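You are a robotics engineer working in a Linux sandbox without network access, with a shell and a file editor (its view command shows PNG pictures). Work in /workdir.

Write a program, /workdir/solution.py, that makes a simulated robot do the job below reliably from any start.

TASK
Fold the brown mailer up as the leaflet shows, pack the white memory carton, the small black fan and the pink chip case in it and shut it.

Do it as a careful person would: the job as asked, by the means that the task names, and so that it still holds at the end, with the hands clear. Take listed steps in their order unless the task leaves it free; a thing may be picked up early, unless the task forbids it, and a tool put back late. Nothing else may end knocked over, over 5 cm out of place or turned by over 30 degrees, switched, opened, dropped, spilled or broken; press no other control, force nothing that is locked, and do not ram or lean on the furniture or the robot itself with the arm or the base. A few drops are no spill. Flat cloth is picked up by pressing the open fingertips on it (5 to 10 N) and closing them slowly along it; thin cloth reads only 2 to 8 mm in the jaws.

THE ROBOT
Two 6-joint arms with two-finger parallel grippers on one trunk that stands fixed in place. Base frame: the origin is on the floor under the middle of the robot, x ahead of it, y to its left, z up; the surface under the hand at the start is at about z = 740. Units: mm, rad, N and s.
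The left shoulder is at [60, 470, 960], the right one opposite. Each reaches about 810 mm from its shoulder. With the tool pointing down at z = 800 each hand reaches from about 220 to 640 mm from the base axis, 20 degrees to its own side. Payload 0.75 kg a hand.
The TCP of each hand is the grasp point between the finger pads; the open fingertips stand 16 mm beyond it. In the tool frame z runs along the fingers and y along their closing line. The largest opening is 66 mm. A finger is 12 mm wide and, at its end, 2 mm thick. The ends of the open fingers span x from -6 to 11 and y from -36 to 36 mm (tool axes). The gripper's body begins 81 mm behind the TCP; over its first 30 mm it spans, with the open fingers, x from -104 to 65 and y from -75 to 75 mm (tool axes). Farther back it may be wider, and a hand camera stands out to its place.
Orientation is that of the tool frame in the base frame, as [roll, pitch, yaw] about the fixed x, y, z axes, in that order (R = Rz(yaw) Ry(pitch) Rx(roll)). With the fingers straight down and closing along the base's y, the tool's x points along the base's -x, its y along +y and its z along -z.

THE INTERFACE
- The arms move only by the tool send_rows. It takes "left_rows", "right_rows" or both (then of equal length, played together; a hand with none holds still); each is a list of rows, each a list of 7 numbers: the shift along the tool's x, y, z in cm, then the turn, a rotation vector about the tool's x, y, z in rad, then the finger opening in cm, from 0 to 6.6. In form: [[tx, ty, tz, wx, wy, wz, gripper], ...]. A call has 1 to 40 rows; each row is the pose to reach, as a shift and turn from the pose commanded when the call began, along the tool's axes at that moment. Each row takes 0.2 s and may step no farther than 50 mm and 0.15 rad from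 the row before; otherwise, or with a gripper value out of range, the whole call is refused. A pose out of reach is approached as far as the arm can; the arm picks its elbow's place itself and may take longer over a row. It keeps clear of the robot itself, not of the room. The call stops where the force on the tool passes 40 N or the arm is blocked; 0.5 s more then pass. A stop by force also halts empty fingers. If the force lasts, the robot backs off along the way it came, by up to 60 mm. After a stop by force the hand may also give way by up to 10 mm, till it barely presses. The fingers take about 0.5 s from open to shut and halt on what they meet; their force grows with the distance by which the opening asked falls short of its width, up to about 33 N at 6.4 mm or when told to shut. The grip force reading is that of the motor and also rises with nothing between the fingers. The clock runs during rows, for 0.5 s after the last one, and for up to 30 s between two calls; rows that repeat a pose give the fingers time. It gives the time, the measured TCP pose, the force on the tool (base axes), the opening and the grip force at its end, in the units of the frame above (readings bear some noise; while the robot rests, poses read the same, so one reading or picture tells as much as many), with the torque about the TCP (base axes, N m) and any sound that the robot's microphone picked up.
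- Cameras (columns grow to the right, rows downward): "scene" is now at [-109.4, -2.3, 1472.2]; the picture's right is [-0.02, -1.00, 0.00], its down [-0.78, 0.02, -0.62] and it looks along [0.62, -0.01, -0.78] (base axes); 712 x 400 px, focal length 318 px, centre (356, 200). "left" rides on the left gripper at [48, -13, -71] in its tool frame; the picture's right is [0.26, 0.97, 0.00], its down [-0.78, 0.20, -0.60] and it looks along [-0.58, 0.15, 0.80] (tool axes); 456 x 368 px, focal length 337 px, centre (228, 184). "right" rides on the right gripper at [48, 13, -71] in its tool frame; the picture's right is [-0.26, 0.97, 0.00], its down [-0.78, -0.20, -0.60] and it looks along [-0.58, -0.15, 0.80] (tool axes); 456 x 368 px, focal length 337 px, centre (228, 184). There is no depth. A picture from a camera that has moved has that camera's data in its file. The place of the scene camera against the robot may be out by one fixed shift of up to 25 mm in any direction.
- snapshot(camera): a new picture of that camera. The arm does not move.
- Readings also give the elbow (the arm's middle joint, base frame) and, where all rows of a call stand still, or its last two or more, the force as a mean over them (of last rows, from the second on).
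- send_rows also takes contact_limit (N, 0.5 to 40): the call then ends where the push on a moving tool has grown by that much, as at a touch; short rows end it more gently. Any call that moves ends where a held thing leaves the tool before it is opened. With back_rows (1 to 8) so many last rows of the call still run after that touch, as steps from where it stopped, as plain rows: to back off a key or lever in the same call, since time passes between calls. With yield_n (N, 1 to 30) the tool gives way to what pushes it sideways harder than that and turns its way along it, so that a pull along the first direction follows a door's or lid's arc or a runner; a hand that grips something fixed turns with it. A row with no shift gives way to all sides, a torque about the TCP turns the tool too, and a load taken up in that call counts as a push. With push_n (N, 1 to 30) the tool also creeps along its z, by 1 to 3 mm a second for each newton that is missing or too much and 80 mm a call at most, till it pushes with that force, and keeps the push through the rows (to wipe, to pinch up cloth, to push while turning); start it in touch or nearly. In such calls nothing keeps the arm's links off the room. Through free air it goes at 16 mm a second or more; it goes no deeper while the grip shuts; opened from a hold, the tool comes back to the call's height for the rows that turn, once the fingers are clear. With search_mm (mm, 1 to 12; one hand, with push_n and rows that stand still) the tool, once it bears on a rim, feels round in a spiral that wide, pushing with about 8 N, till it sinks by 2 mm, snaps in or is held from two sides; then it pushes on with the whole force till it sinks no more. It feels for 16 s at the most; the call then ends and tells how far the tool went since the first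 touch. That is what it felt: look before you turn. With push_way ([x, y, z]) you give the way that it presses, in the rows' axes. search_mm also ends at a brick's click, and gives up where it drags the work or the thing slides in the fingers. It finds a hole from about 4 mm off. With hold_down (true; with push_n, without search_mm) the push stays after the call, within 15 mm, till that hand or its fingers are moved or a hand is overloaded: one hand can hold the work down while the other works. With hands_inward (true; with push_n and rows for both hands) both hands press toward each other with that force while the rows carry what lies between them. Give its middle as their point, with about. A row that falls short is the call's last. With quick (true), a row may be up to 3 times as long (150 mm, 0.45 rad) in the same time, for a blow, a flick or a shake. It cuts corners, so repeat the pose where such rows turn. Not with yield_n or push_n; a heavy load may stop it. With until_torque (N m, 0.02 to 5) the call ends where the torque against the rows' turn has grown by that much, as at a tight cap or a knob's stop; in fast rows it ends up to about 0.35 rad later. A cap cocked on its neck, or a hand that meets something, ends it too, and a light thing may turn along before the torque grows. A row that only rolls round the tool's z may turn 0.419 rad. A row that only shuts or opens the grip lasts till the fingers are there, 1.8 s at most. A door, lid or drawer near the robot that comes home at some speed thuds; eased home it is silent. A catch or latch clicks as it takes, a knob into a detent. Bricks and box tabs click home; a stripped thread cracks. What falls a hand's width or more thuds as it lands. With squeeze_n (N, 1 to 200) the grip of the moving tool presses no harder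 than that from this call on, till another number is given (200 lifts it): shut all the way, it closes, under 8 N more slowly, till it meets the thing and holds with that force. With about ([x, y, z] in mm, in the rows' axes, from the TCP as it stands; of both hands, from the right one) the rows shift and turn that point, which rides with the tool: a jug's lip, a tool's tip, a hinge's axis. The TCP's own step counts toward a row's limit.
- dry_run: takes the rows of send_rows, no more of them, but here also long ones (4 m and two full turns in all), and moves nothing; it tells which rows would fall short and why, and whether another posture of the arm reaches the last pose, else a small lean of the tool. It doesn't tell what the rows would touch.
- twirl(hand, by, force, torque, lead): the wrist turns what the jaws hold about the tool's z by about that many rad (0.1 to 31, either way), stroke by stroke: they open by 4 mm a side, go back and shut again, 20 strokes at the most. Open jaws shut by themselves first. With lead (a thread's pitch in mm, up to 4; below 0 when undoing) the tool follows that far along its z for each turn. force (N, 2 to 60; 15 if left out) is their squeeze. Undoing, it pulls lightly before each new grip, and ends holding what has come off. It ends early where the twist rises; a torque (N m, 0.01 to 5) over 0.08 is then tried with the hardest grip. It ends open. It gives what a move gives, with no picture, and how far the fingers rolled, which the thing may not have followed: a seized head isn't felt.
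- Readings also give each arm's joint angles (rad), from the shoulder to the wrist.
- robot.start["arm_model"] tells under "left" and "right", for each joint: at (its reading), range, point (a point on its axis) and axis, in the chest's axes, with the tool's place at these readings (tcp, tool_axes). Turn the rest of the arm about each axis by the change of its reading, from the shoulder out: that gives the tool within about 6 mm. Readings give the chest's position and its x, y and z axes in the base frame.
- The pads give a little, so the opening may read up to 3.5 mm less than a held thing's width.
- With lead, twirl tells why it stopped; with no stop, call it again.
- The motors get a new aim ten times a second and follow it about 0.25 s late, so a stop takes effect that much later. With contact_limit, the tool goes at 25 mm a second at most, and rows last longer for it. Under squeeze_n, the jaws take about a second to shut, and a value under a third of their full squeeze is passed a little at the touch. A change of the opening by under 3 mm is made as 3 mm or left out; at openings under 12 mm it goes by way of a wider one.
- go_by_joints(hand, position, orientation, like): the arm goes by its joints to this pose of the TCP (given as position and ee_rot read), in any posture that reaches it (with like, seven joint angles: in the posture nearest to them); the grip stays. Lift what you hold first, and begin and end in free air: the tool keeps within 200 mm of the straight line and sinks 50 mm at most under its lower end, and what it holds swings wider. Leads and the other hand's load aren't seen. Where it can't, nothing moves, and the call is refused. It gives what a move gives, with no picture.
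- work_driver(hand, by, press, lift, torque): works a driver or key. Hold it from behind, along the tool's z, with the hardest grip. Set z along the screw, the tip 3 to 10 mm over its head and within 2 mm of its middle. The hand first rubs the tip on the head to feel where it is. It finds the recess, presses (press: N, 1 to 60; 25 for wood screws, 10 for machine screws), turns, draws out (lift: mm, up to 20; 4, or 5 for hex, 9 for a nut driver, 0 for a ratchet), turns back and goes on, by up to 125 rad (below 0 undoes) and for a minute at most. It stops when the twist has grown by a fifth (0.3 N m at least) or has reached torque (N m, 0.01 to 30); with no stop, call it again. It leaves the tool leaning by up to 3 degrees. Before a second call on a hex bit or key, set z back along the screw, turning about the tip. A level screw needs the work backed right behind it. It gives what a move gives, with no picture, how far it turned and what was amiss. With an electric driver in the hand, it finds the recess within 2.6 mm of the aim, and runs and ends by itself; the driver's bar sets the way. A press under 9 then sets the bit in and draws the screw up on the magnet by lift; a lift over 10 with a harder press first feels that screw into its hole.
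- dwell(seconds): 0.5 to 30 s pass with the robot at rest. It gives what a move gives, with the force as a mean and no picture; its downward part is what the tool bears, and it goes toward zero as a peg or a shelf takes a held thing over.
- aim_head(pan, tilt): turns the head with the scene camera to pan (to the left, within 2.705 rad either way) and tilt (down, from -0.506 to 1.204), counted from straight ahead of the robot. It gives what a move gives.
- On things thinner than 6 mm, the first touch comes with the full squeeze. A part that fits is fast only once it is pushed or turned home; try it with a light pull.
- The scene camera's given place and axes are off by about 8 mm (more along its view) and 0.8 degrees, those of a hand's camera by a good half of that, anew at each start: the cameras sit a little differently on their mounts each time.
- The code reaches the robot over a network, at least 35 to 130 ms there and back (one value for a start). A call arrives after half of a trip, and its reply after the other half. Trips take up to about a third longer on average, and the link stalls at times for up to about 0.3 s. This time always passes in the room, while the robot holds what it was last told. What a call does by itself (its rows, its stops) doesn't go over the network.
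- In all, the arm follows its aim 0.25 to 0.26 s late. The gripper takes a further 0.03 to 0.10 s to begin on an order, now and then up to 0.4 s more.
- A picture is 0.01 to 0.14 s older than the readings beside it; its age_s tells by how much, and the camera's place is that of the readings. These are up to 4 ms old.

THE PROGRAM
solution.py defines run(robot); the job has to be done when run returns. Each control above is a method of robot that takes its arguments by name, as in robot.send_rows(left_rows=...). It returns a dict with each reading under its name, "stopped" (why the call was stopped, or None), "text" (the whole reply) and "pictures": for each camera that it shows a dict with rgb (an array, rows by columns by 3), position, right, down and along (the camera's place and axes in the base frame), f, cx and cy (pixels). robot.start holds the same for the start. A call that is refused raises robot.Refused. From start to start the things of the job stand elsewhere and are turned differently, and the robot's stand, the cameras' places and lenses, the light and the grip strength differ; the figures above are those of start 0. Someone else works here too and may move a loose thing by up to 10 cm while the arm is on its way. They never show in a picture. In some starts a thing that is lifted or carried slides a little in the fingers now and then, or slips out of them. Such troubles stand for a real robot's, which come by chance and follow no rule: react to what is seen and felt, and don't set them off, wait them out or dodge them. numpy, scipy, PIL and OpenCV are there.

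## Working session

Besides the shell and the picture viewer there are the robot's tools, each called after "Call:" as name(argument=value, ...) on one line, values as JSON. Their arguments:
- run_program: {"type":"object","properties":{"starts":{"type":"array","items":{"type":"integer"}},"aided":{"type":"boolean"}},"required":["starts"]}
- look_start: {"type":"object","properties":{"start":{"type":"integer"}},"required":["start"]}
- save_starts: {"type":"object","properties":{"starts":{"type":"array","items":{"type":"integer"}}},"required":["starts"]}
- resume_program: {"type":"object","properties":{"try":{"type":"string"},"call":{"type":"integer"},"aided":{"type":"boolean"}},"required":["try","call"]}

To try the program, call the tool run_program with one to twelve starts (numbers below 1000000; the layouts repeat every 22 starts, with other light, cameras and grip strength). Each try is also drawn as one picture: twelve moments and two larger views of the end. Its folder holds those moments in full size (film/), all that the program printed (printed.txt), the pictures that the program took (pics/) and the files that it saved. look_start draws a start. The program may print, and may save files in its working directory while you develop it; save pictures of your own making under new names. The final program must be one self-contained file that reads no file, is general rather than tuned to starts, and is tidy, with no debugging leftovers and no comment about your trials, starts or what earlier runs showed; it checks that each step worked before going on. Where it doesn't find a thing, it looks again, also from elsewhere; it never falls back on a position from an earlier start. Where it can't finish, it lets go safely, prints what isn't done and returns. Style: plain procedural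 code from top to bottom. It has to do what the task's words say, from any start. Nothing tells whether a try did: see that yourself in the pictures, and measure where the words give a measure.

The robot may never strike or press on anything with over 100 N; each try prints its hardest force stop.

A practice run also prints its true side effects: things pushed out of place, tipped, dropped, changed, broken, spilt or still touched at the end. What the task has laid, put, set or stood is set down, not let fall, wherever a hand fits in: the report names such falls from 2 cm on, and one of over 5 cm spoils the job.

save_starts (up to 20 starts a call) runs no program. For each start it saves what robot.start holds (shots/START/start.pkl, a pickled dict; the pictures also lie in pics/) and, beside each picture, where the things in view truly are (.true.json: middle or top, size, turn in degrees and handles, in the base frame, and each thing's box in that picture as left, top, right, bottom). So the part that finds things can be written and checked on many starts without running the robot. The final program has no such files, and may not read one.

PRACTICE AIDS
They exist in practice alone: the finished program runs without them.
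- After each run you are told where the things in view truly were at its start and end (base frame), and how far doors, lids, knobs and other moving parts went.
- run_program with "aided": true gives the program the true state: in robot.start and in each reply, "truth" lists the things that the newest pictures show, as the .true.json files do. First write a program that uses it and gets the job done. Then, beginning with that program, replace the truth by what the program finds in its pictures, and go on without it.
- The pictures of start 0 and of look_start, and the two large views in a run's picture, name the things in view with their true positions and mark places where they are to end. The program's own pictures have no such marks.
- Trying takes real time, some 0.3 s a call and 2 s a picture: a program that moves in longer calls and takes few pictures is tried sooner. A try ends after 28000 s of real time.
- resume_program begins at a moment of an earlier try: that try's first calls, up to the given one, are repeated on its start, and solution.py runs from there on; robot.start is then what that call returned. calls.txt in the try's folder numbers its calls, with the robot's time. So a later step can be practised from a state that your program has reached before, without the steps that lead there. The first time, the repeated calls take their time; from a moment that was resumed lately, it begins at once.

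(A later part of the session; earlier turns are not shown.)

```bash
cd /workdir; wc -l src/*.py; ls; cat dev/e27.py
```

```text
  359 src/a_core.py
   49 src/b_mailer.py
  268 src/c_see.py
  172 src/d_look.py
  374 src/e_fold.py
  203 src/f_pack.py
  180 src/g_shut.py
 1605 total
dev
o
pics
runs
s
shots
solution.py
src
start0
tmp
def crack_lid():
    k=int(NOW.setdefault('variant',int(abs(ARM['left']['zero'][0])*1e4+abs(ARM['left']['offset'][3])*1e5)%4))
    step,bias,squeeze=[(10,0,10),(4,6,16),(10,6,16),(7,0,10)][k]
    R = lean(199, 4, 109)
    press('left', R, [225.5, 114.6, -3], 2, 66, low_finger(R, 66))
    unload('left')
    set_grip('left', 42, rest=3, squeeze_n=10)
    arc = ((1, 86, 9), (4, 83, 13), (10, 82, 17), (18, 84, 21), (26, 84, 25), (34, 84, 25), (42, 85, 25), (50, 86, 25))
    if k==3: arc=((1, 86, 10), (4, 83, 18), (10, 82, 26), (18, 83, 30), (26, 84, 30), (34, 84, 28), (42, 85, 25), (50, 86, 25))
    a0=DBG['A'].get('lid',0)
    move('left', [on_box(lean(199, tilt, 109), on_lid(0, lid, r-bias*np.interp(lid,[1,10,26,42],[0,1,1,0]), np.interp(lid, [15, 45], [107, 110])) - Z, low_finger(R, 32))
                  for lid, r, tilt in arc], grip=32, step=step, rest=0, squeeze_n=squeeze)
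    say('TRIAL',k,'rest %.1f'%a0,'-> %.1f'%DBG['A'].get('lid',0),slip())
    lift('left', 35)
    look('right', lid=16, back=0)
```

```bash
cd /workdir; cat src/a_core.py
```

```text
"""Fold the brown mailer, pack the carton, the fan and the chip case in it, and shut it."""
import re
from contextlib import suppress

import cv2
import numpy as np
from scipy.ndimage import map_coordinates
from scipy.optimize import least_squares
from scipy.spatial.transform import Rotation

HANDS = ('left', 'right')
SIDES = {'left': 1, 'right': -1}
TABLE = 740.
X, Y, Z = np.eye(3)
DOWN = np.diag([-1., 1, -1])
TIP = np.array([3., 0, 16])
JOINTS = [0, 1, 3, 4, 5, 6]
STIFFNESS = np.array([125., 260, 230, 42, 60, 17])

ARM = {}
NOW = {}


class GiveUp(Exception):
    """A step cannot be done."""


def attempts(trouble, count=3):
    """Count the tries at a step, and give up when they are spent."""
    yield from range(count)
    raise GiveUp(trouble)


# ---------------------------------------------------------------- poses

def unit(v):
    return np.asarray(v, float) / np.linalg.norm(v)


def spin(vector):
    return cv2.Rodrigues(np.asarray(vector, float))[0]


def turn(axis, degrees):
    return spin(unit(axis) * np.radians(degrees))


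def turn_vector(R):
    return Rotation.from_matrix(R).as_rotvec()


def pose(R, p):
    M = np.eye(4)
    M[:3, :3], M[:3, 3] = R, p
    return M


def inverse(M):
    return pose(M[:3, :3].T, -M[:3, :3].T @ M[:3, 3])


def apply(M, points):
    return np.asarray(points, float) @ M[:3, :3].T + M[:3, 3]


def squared_up(R):
    U, _, V = np.linalg.svd(R)
    return U @ V


def camera_pose(shot):
    return pose(squared_up(np.array([shot['right'], shot['down'], shot['along']]).T), shot['position'])


def heading(M):
    return np.degrees(np.arctan2(M[1, 0], M[0, 0]))


def wrapped(degrees):
    return (degrees + 180) % 360 - 180


def lean(azimuth, tilt, yaw):
    """Fingers down and closing along the y axis turned by yaw, then tilted to point toward the azimuth."""
    return turn(turn(Z, azimuth)[:, 1], -tilt) @ turn(Z, yaw) @ DOWN


def at(R, p, point=TIP):
    """The tool pose that puts a point of the tool at p."""
    return pose(R, np.asarray(p, float) - R @ np.asarray(point, float))


# ---------------------------------------------------------------- kinematics

def chain(hand, q):
    arm, A, points, axes = ARM[hand], np.eye(4), [], []
    for point, axis, angle in zip(arm['points'], arm['axes'], q - arm['zero']):
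        points.append(A[:3, :3] @ point + A[:3, 3])
        axes.append(A[:3, :3] @ axis)
        R = spin(axis * angle)
        A = A @ pose(R, point - R @ point)
    return A @ arm['tool'], np.array(points), np.array(axes)


def forward(hand, q):
    return chain(hand, q)[0]


def jacobian(hand, q):
    M, points, axes = chain(hand, q)
    return M, np.vstack([np.cross(axes, M[:3, 3] - points).T, axes.T])


def solve(hand, goal, q, margin=.03, calm=0.):
    """Joint angles near q for a pose, and how far they miss it (mm). Calm keeps a straight wrist from spinning."""
    low, high = ARM[hand]['range'].T
    start, stay = q, np.array([0, 0, 0, calm, 0, calm]) ** 2
    for _ in range(40):
        M, J = jacobian(hand, q)
        J[3:] *= 50
        error = np.r_[goal[:3, 3] - M[:3, 3], 50 * turn_vector(goal[:3, :3] @ M[:3, :3].T)]
        stiff, pull = J.T @ J + np.diag(stay + 4), J.T @ error + stay * (start - q)
        step = np.linalg.solve(stiff, pull)
        stuck = np.where(step < 0, q <= low + margin, q >= high - margin)
        if stuck.any():
            step = np.linalg.solve(stiff + np.diag(1e12 * stuck), pull)
        if np.abs(step).max() < 3e-5:
            break
        q = np.clip(q + step * min(1, .3 / np.abs(step).max()), low + margin, high - margin)
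    return q, np.linalg.norm(error)


def joints(hand):
    return ARM[hand]['q'] + ARM[hand]['offset']


def tool(hand):
    return forward(hand, joints(hand))


def aimed(hand):
    return forward(hand, ARM[hand]['aim'])


def tip(hand, point=TIP):
    return apply(tool(hand), point)


# ---------------------------------------------------------------- moving

def take_readings(reply):
    NOW.update(reply=reply, clicks=NOW.get('clicks', 0) + reply.get('text', '').count('click'))
    for hand in HANDS:
        arm = ARM[hand]
        arm['read'] = pose(Rotation.from_euler('xyz', reply[hand + '_ee_rot']).as_matrix(), reply[hand + '_position'])
        arm['q'] = solve(hand, arm['read'], np.array(reply[hand + '_joint angles'])[JOINTS], -.1)[0]
        arm['width'] = reply[hand + '_gripper_width']


def connect(robot, start):
    NOW.update(robot=robot, angles=dict.fromkeys(CREASES, 0.))
    for hand in HANDS:
        model = start['arm_model'][hand]
        chest = np.array(start['chest position']).round(-1)
        ARM[hand] = dict(
            zero=np.array(model['at'])[JOINTS], range=np.array(model['range'])[JOINTS],
            points=np.array(model['point'])[JOINTS] + chest, axes=[unit(model['axis'][j]) for j in JOINTS],
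            tool=pose(squared_up(np.array(model['tool_axes']).T), np.array(model['tcp']) + chest),
            offset=np.zeros(6), bias=np.zeros(6), way=np.zeros(6), grip=66., adrift=True)
    take_readings(start)
    for hand, arm in ARM.items():
        arm.update(command=arm['read'], aim=arm['q'], mount=inverse(arm['read']) @ camera_pose(start['pictures'][hand]))


def lead(hand, q, way, push):
    """How far the command must lead the joints against their sag, their friction and a force at the fingertips."""
    sag = np.radians([0, .05 + .8 * q[1], -.1, 0, .1, 0])
    friction = np.radians([.14, .8 + .5 * q[1], .3, .2, .22, .2])
    M, J = jacobian(hand, q)
    torque = J.T @ np.r_[push, np.cross(M[:3, :3] @ TIP, push)] / 1000
    return friction * way - sag + ARM[hand]['bias'] + torque / STIFFNESS


def between(A, B, share):
    R = A[:3, :3] @ spin(turn_vector(A[:3, :3].T @ B[:3, :3]) * share)
    return at(R, apply(A, TIP) * (1 - share) + apply(B, TIP) * share)


def steps_between(A, B, step):
    far = np.linalg.norm(apply(A, TIP) - apply(B, TIP)) / step
    return int(max(far, np.linalg.norm(turn_vector(A[:3, :3].T @ B[:3, :3])) / min(.135, step / 120))) + 1


def send(commands, resumes=2, **options):
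    """Play lists of commanded poses, 40 rows at a time; False if the robot stopped early."""
    for first in range(0, max(map(len, commands.values())), 40):
        rows = {}
        for hand, poses in commands.items():
            back = inverse(ARM[hand]['command'])
            rows[hand + '_rows'] = [
                [*map(float, (back @ M)[:3, 3] / 10), *map(float, turn_vector((back @ M)[:3, :3])),
                 float(ARM[hand]['grip'] / 10)] for M in poses[first:first + 40]]
        reply = NOW['robot'].send_rows(**rows, **options)
        take_readings(reply)
        for hand, poses in commands.items():
            ARM[hand]['command'] = poses[first:first + 40][-1]
            ARM[hand]['adrift'] |= 'short by' in reply['text']
        if reply['stopped']:
            for hand, arm in ARM.items():
                if hand in commands or hand + ' hand' in reply['stopped']:
                    arm.update(command=arm['read'], adrift=True)
            row = re.search(r'row (\d+).*left the tool', reply['stopped'])
            if row and all(ARM[hand]['grip'] for hand in commands):
                # Open fingers hold nothing: they only lost touch with the card.
                rest = {hand: poses[first + int(row[1]):] or poses[-1:] for hand, poses in commands.items()}
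                if resumes:
                    return send(in_small_steps(rest, 15), resumes - 1, **options)
            for hand, arm in ARM.items():
                if arm['command'] is arm['read']:
                    arm['aim'] = joints(hand)
            return False
    return True


def anchor(hand):
    """Rows count from the robot's own commanded pose: make it the one kept here. Needs free air."""
    arm = ARM[hand]
    try:
        take_readings(NOW['robot'].go_by_joints(
            hand=hand, position=arm['command'][:3, 3].tolist(), like=list(NOW['reply'][hand + '_joint angles']),
            orientation=Rotation.from_matrix(arm['command'][:3, :3]).as_euler('xyz').tolist()))
        arm['adrift'] = False
    except NOW['robot'].Refused:
        pass


def in_small_steps(commands, step=45.):
    """Put rows between commanded poses that lie too far apart for one row."""
    hands = list(commands)
    result = {hand: [] for hand in hands}
    last = {hand: ARM[hand]['command'] for hand in hands}
    for row in zip(*commands.values()):
        count = 1 + int(max(max(np.linalg.norm(M[:3, 3] - last[hand][:3, 3]) / step,
                                np.linalg.norm(turn_vector(M[:3, :3] @ last[hand][:3, :3].T)) / .14)
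                            for hand, M in zip(hands, row)))
        for hand, M in zip(hands, row):
            result[hand] += [between(last[hand], M, (i + 1) / count) for i in range(count)]
            last[hand] = M
    return result


def travel(paths, step=25., push=None, rest=1, **options):
    """Lead the true tools of one or both hands through equally many poses, on from their last aims."""
    poses = {hand: [aimed(hand)] for hand in paths}
    for goals in zip(*paths.values()):
        count = max(steps_between(poses[hand][-1], goal, step) for hand, goal in zip(paths, goals))
        for hand, goal in zip(paths, goals):
            poses[hand] += [between(poses[hand][-1], goal, (i + 1) / count) for i in range(count)]
    commands = {}
    for hand in paths:
        arm, commands[hand] = ARM[hand], []
        q = arm['aim']
        force = np.asarray((push or {}).get(hand, np.zeros(3)), float)
        for goal in poses[hand][1:]:
            last, (q, miss) = q, solve(hand, goal, q, calm=6)
            if miss > 12:
                raise GiveUp('a place is out of reach of the %s hand' % hand)
            arm['way'] = np.clip(arm['way'] + (q - last) / np.radians(.12), -1, 1)
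            commands[hand].append(forward(hand, q - arm['offset'] + lead(hand, q, arm['way'], force)))
        commands[hand] += commands[hand][-1:] * rest
        arm['aim'] = q
    return send(in_small_steps(commands, min(45., 1.6 * step)), **options)


def move(hand, path, grip=None, push=None, **options):
    if grip is not None:
        ARM[hand]['grip'] = grip
    return travel({hand: path if isinstance(path, list) else [path]},
                  push=None if push is None else {hand: push}, **options)


def place(hand, path, tolerance=1., tries=4, **options):
    """Move through free air and correct until the fingertips are at the last pose."""
    goal = path[-1] if isinstance(path, list) else path
    move(hand, path, **options)
    for _ in range(tries):
        if np.linalg.norm(tip(hand) - apply(goal, TIP)) < tolerance:
            break
        arm = ARM[hand]
        arm['bias'] = np.clip(arm['bias'] + .5 * (arm['aim'] - joints(hand)), -.015, .015)
        arm['aim'] = joints(hand)
        move(hand, goal, rest=0)
    return np.linalg.norm(tip(hand) - apply(goal, TIP))


def posture_for(hand, path):
    """The joint angles at the first pose from which the arm follows the whole path best, and its miss (mm)."""
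    low, high = ARM[hand]['range'].T
    poses = [between(A, B, share) for A, B in zip(path, path[1:]) for share in np.linspace(0, 1, steps_between(A, B, 30) + 1)[1:]]
    seeds = [solve(hand, path[0], np.r_[.8, .5, 1.4, 0, 1.2, roll])[0] for roll in (-2.2, -.7, .7, 2.2)]
    seeds += [q * [1, 1, 1, 1, -1, 1] - np.pi * np.sign(q) * [0, 0, 0, 1, 0, 1] for q in seeds]
    found = []
    for seed in seeds:
        first, miss = solve(hand, path[0], seed)
        if any(np.abs(first - other).max() < .05 for _, _, other in found):
            continue
        q, room = first, min(1, *(first - low), *(high - first))
        for goal in poses:
            q, error = solve(hand, goal, q, calm=6)
            miss, room = max(miss, error), min(room, *(q - low), *(high - q))
        miss += 50 * max(0, .12 - room)
        found.append((max(miss, 2) / 2 - room + min(.6, max(0, -1.5 * first[4])), miss, first))
    _, miss, first = min(found, key=lambda entry: entry[0])
    return first, miss


def swing(hand, goal, ahead=(), grip=None, **options):
    """Go by the joints through free air, into the posture that suits the poses ahead."""
    arm = ARM[hand]
    q, miss = posture_for(hand, [goal, *ahead])
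    if miss > 12:
        raise GiveUp('a place is out of reach of the %s hand' % hand)
    if np.abs(q - arm['aim']).max() < .03 and grip in (None, arm['grip']):
        return
    arm['bias'] = np.zeros(6)
    count = int(np.abs((q - arm['aim']) / [.07, .07, .09, .12, .12, .12]).max()) + 1
    move(hand, [forward(hand, arm['aim'] + (q - arm['aim']) * (i + 1) / count) for i in range(count)],
         grip, step=40, **options)
    if arm['adrift']:
        anchor(hand)


def set_grip(hand, width, rest=1, **options):
    ARM[hand]['grip'] = width
    return send({hand: [ARM[hand]['command']] * rest}, **options)


def wait(seconds):
    take_readings(NOW['robot'].dwell(seconds=seconds))


def raised(M, height):
    return pose(np.eye(3), height * Z) @ M


def lift(hand, height, **options):
    return move(hand, raised(aimed(hand), height), **options)


def backed(M, distance):
    """A tool pose drawn back along the fingers."""
    return M @ pose(np.eye(3), -Z * distance)


def unload(hand):
    """Take the push off a fingertip that rests on something, so that it is about to rise."""
    arm, q = ARM[hand], joints(hand)
    arm['way'] = np.clip(np.linalg.solve(jacobian(hand, q)[1], np.r_[Z, 0, 0, 0]) / np.radians(.03), -1, 1)
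    send(in_small_steps({hand: [forward(hand, arm['q'] + lead(hand, q, arm['way'], np.zeros(3)))]}))
```

```bash
cd /workdir; cat src/b_mailer.py src/d_look.py
```

```text
# ---------------------------------------------------------------- the mailer
# Its frame: origin under the middle of the base, u (x) toward the lid, v (y) to the left.

CARD = 2.6


def mirrored(half):
    return half + [(u, -v) for u, v in half[::-1]]


def mailer_panels():
    """For each panel: its parent, a point and the axis of its crease, and its outline in the flat blank."""
    panels = {
        'base': (None, (0, 0), X, mirrored([(-59, 98.2), (59, 98.2)])),
        'front': ('base', (-59, 0), Y, mirrored(
            [(-111.5, 3), (-114.5, 7.5), (-122, 10.5), (-122, 95.5), (-59, 95.5)])),
        'back': ('base', (59, 0), -Y, mirrored([(59, 95.5), (121.9, 95.5)])),
        'lid': ('back', (121.9, 0), -Y, mirrored([(121.9, 87.6), (236.1, 87.6)])),
        'tuck': ('lid', (236.1, 0), -Y, mirrored(
            [(236.1, 82.5), (273, 82.5), (283, 79.7), (290.7, 72.3), (293.7, 61.5)]))}
    ear = [(62.3, 95.5), (62.3, 149.8), (104, 149.8), (119, 123), (119, 95.5)]
    sides = {
        'front ear': ('front', 95, [(-u, v) for u, v in ear[::-1]]),
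        'back ear': ('back', 95, ear),
        'wing': ('lid', 87.3, [(124.8, 87.6), (129.2, 104.6), (144.8, 122.7), (172.4, 141), (211.3, 141), (229.5, 87.6)]),
        'outer': ('base', 98.25, [(-60.5, 98.2), (-60.5, 161.4), (60.5, 161.4), (60.5, 98.2)]),
        'top': ('outer', 161.4, [(-56.5, 161.4), (-56.5, 168.1), (56.5, 168.1), (56.5, 161.4)]),
        'inner': ('top', 168.1, [(-56.5, 168.1), (-53.2, 229.2), (-42, 229.2), (-40, 231.6), (-22, 231.6), (-20, 229.2),
                                 (20, 229.2), (22, 231.6), (40, 231.6), (42, 229.2), (53.2, 229.2), (56.5, 168.1)])}
    for side, sign in SIDES.items():
        for name, (parent, v, outline) in sides.items():
            panels[side + ' ' + name] = (parent if parent in panels else side + ' ' + parent, (0, sign * v), sign * X,
                                         [(a, sign * b) for a, b in outline[::sign]])
    return panels


PANELS = mailer_panels()
CREASES = list(PANELS)[1:]
OUTLINES = {name: np.c_[outline, np.full(len(outline), CARD / 2)] for name, (_, _, _, outline) in PANELS.items()}


def folded(angles):
    """Where each panel lies in the mailer's frame when its creases stand at these angles."""
    frames = {}
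    for name, (parent, point, axis, _) in PANELS.items():
        point, R = np.r_[point, CARD / 2], spin(axis * np.radians(angles.get(name, 0.)))
        frames[name] = frames.get(parent, np.eye(4)) @ pose(R, point - R @ point)
    return frames

# ---------------------------------------------------------------- following the mailer

RIMS = {name: dashes(np.r_[outline, outline[:1]], 6) for name, outline in OUTLINES.items()}


def drawn(view, box, angles):
    """For each pixel, the number of the panel that shows there, or 0."""
    labels = np.zeros(view['light'].shape, np.uint8)
    shapes = [apply(box @ frame, OUTLINES[name]) for name, frame in folded(angles).items()]
    depths = [np.linalg.norm(shape.mean(0) - view['eye'][:3, 3]) + 20 * ('ear' in name) for name, shape in zip(PANELS, shapes)]
    for number in np.argsort(depths)[::-1]:
        cv2.fillPoly(labels, [(8 * project(view, view['eye'], shapes[number])).astype(np.int32)], int(number) + 1, shift=3)
    return labels


def agreement(views, box, angles):
    """The area (mm2) of card that a shape covers, less what it covers of the table and of unevenly lit card."""
    total = 0
    for view in views:
        labels = drawn(view, box, angles)
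        shown = labels > 0
        labels, card, shade = labels[shown], view['card'][shown], np.log(view['light'][shown] + 5)
        weight = np.maximum(card, 0)
        means = np.bincount(labels, shade * weight) / (np.bincount(labels, weight) + 1e-9)
        pixel = np.linalg.norm((view['eye'] - box)[:3, 3]) / view['f']
        total += (card - weight * np.minimum(1.5 * abs(shade - means[labels]), .8)).sum() * pixel ** 2
    return total


def scan_creases(views, box, angles, likely, names, turns):
    """Try each of these creases at other angles, keeping the best."""
    for name in sorted(names, key=CREASES.index):
        trials = [{**angles, name: angles[name] + turned} for turned in turns]
        if name == 'back':
            trials += [{**trial, 'lid': angles['lid'] - turned} for trial, turned in zip(trials, turns)]
        trials = [trial for trial in trials if trial[name] <= max(angles[name], 150 if name == 'back' else 106)]
        angles = max(trials, key=lambda trial: agreement(views, box, trial) - 4 * abs(trial[name] - likely[name]))
    return angles


def silhouette(view, box, angles):
    """The pieces of each panel's rim that show against the background, all running the same way round."""
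    labels, rims = drawn(view, box, angles), {}
    for number, (name, frame) in enumerate(folded(angles).items(), 1):
        C = inverse(box @ frame) @ view['eye']
        pieces = np.r_[RIMS[name], RIMS[name][:, ::-1]]
        uv = project(view, C, pieces)
        normal = (uv[:, 1] - uv[:, 0])[:, ::-1] * [-1, 1]
        normal /= np.linalg.norm(normal, axis=1)[:, None] + 1e-9
        inside, outside = (map_coordinates(labels, (uv[:, 0] + k * normal).T[::-1], order=0, cval=99) for k in (-1.5, 2.5))
        outward = np.sign(((project(view, C, pieces + Z) - uv)[:, 0] * normal).sum(1))
        rims[name] = (pieces + outward[:, None, None] * Z * CARD / 2)[(inside == number) & (outside == 0)]
    return rims


def fit_mailer(views, box, angles, likely, doubtful, radii):
    """Lay the mailer's silhouette on the card's edges, by its pose and all its creases."""
    def unpack(x):
        return box @ pose(turn(Z, x[2]), [x[0], x[1], 0]), dict(zip(CREASES, middle + x[3:]))

    def model(x):
        moved, bent = unpack(x)
        frames = folded(bent)
        return [project(view, inverse(moved) @ view['eye'], np.concatenate([apply(frames[name], rim[name]) for name in PANELS]))
                for view, rim in zip(views, rims)]

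    def search(view):
        warmth = view['tint'] * view['light']
        return lambda pieces, radius: find_edges(warmth, abs(view['card']), pieces, radius * (1 + (view['camera'] in HANDS)), 8)
    rims = [silhouette(view, box, angles) for view in views]
    middle = np.array([(angles if name in doubtful else likely)[name] for name in CREASES])
    spread = np.r_[20, 20, 6, [6 if name in doubtful else 1.2 for name in CREASES]]
    start = np.r_[0, 0, 0, [angles[name] for name in CREASES] - middle]
    return unpack(fit(model, [*map(search, views)], spread, radii, start)[0])


def bare_table(view, box, angles):
    """The area (mm2) that shows as table in a band just within the mailer's outline."""
    pixel = np.linalg.norm((view['eye'] - box)[:3, 3]) / view['f']
    within = cv2.distanceTransform((drawn(view, box, angles) > 0).astype(np.uint8), cv2.DIST_L2, 3) * pixel
    return ((view['card'] < -.5) & (abs(within - 10) < 5)).sum() * pixel ** 2


def fit_from(views, likely, doubtful):
    """The mailer's pose and creases that fit the pictures best, starting from likely angles."""
    box = NOW['box']
    for reach, turned in ((128, 36), (24, 6)):
        found = match_mailer(views[-1], box[:3, 3], reach, heading(box) + np.arange(-turned, turned + 1, 3), likely)[0]
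        box = max((box, found), key=lambda box: agreement(views, box, likely))
    box, angles = fit_mailer(views, box, likely, likely, doubtful, (8, 5))
    for turns, radii in ((range(-90, 91, 6), (5, 3)), (range(-6, 7, 2), (3, 2))):
        box, angles = fit_mailer(views, box, scan_creases(views, box, angles, likely, doubtful, turns), likely, doubtful, radii)
    return box, angles


def track(views, expected, doubtful):
    """Find the mailer in the pictures, be its creases as expected, as before or halfway; False if nothing fits."""
    changes = {name: likely - angle(name) for name, likely in expected.items()}
    fits = []
    for share in (1, .5, 0) if any(abs(change) > 30 for change in changes.values()) else (1,):
        likely = {name: angle(name) + share * changes.get(name, 0) for name in CREASES}
        box, angles = fit_from(views, likely, doubtful)
        if np.mean([bare_table(view, box, angles) for view in views]) < 600:
            fits.append((agreement(views, box, angles) + 400 * share, box, angles))
    if fits:
        _, NOW['box'], NOW['angles'] = max(fits, key=lambda entry: entry[0])
    return bool(fits)


def look(holder=None, **expected):
    """Bring the mailer's pose and its creases up to date; the creases just worked on come with their likely angles."""
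    expected = {name.replace('_', ' '): angle for name, angle in expected.items()}
    free = [hand for hand in HANDS if hand != holder]
    for attempt in attempts('the mailer does not look as it should'):
        for hand in free:
            park(hand, (80, 30, 130)[attempt])
        views = [picture(camera) for camera in (*free, 'scene')]
        if track(views, expected, CREASES if attempt == 2 else list(expected)):
            chart_obstacles(views[-1])
            return


def in_place():
    """Whether the scene camera still shows the mailer where it was."""
    return bare_table(picture('scene'), NOW['box'], NOW['angles']) < 400


def angle(name):
    return NOW['angles'][name]


# ---------------------------------------------------------------- room on the table

CHART = dict(corner=np.array([0., -600]), size=(225, 325), pitch=4.)


def chart_obstacles(scene):
    """Keep a map of the distance to the blue things on the table: the board and the cloth."""
    chart = from_above(scene, scene['tint'] < -.18, z=TABLE + 8, **CHART)
    _, patches, sizes, _ = cv2.connectedComponentsWithStats((chart > .5).astype(np.uint8))
    chart = (patches > 0) & (sizes[patches, cv2.CC_STAT_AREA] > 200)
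    NOW['blue'] = NOW.get('blue', chart) | chart
    NOW['room'] = cv2.distanceTransform((~NOW['blue']).astype(np.uint8), cv2.DIST_L2, 5) * CHART['pitch']


def near_edge(scene):
    """How far ahead of the robot the table is seen to begin."""
    lit = from_above(scene, scene['bright'], (150, -150), (70, 130), 3, TABLE).mean(0)
    return 150 + 3 * np.flatnonzero(np.r_[0, lit] < .5)[-1]


def spot(x, y, yaw, turns=(0,), nearer=(0, -10), **wrists):
    """The pose nearest to the wished one to which the mailer slides freely, and at which the wrists reach their work."""
    frames = folded(NOW['angles'])
    points = np.concatenate([apply(frames[name], RIMS[name][:, 0]) for name in PANELS])
    points = points[points[:, 2] < 30]
    margin = np.where(points[:, 1] > 0, 25, 8)
    here = np.r_[NOW['box'][:2, 3], heading(NOW['box'])]

    def room(where):
        cells = (apply(on_table(*where), points)[:, :2] - CHART['corner']) / CHART['pitch']
        return map_coordinates(NOW['room'], cells.T[::-1], order=1, mode='nearest')

    def cost(shift):
        goal = np.add((x, y, yaw), shift)
        crowding = sum(np.maximum(margin * share - room(here + (goal - here) * share), 0).sum() for share in (.4, .7, 1))
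        overreach = sum(max(0, np.linalg.norm(apply(on_table(*goal), wrist) - ARM[hand]['points'][1]) - 582)
                        for hand, wrist in wrists.items())
        return np.abs(shift) @ [4, 1, 4] + 3 * crowding + 100 * overreach
    shifts = [(dx, dy, turned) for dx in (10, *nearer) for dy in range(-64, 121, 8) for turned in turns]
    return on_table(*np.add((x, y, yaw), min(shifts, key=cost)))
```

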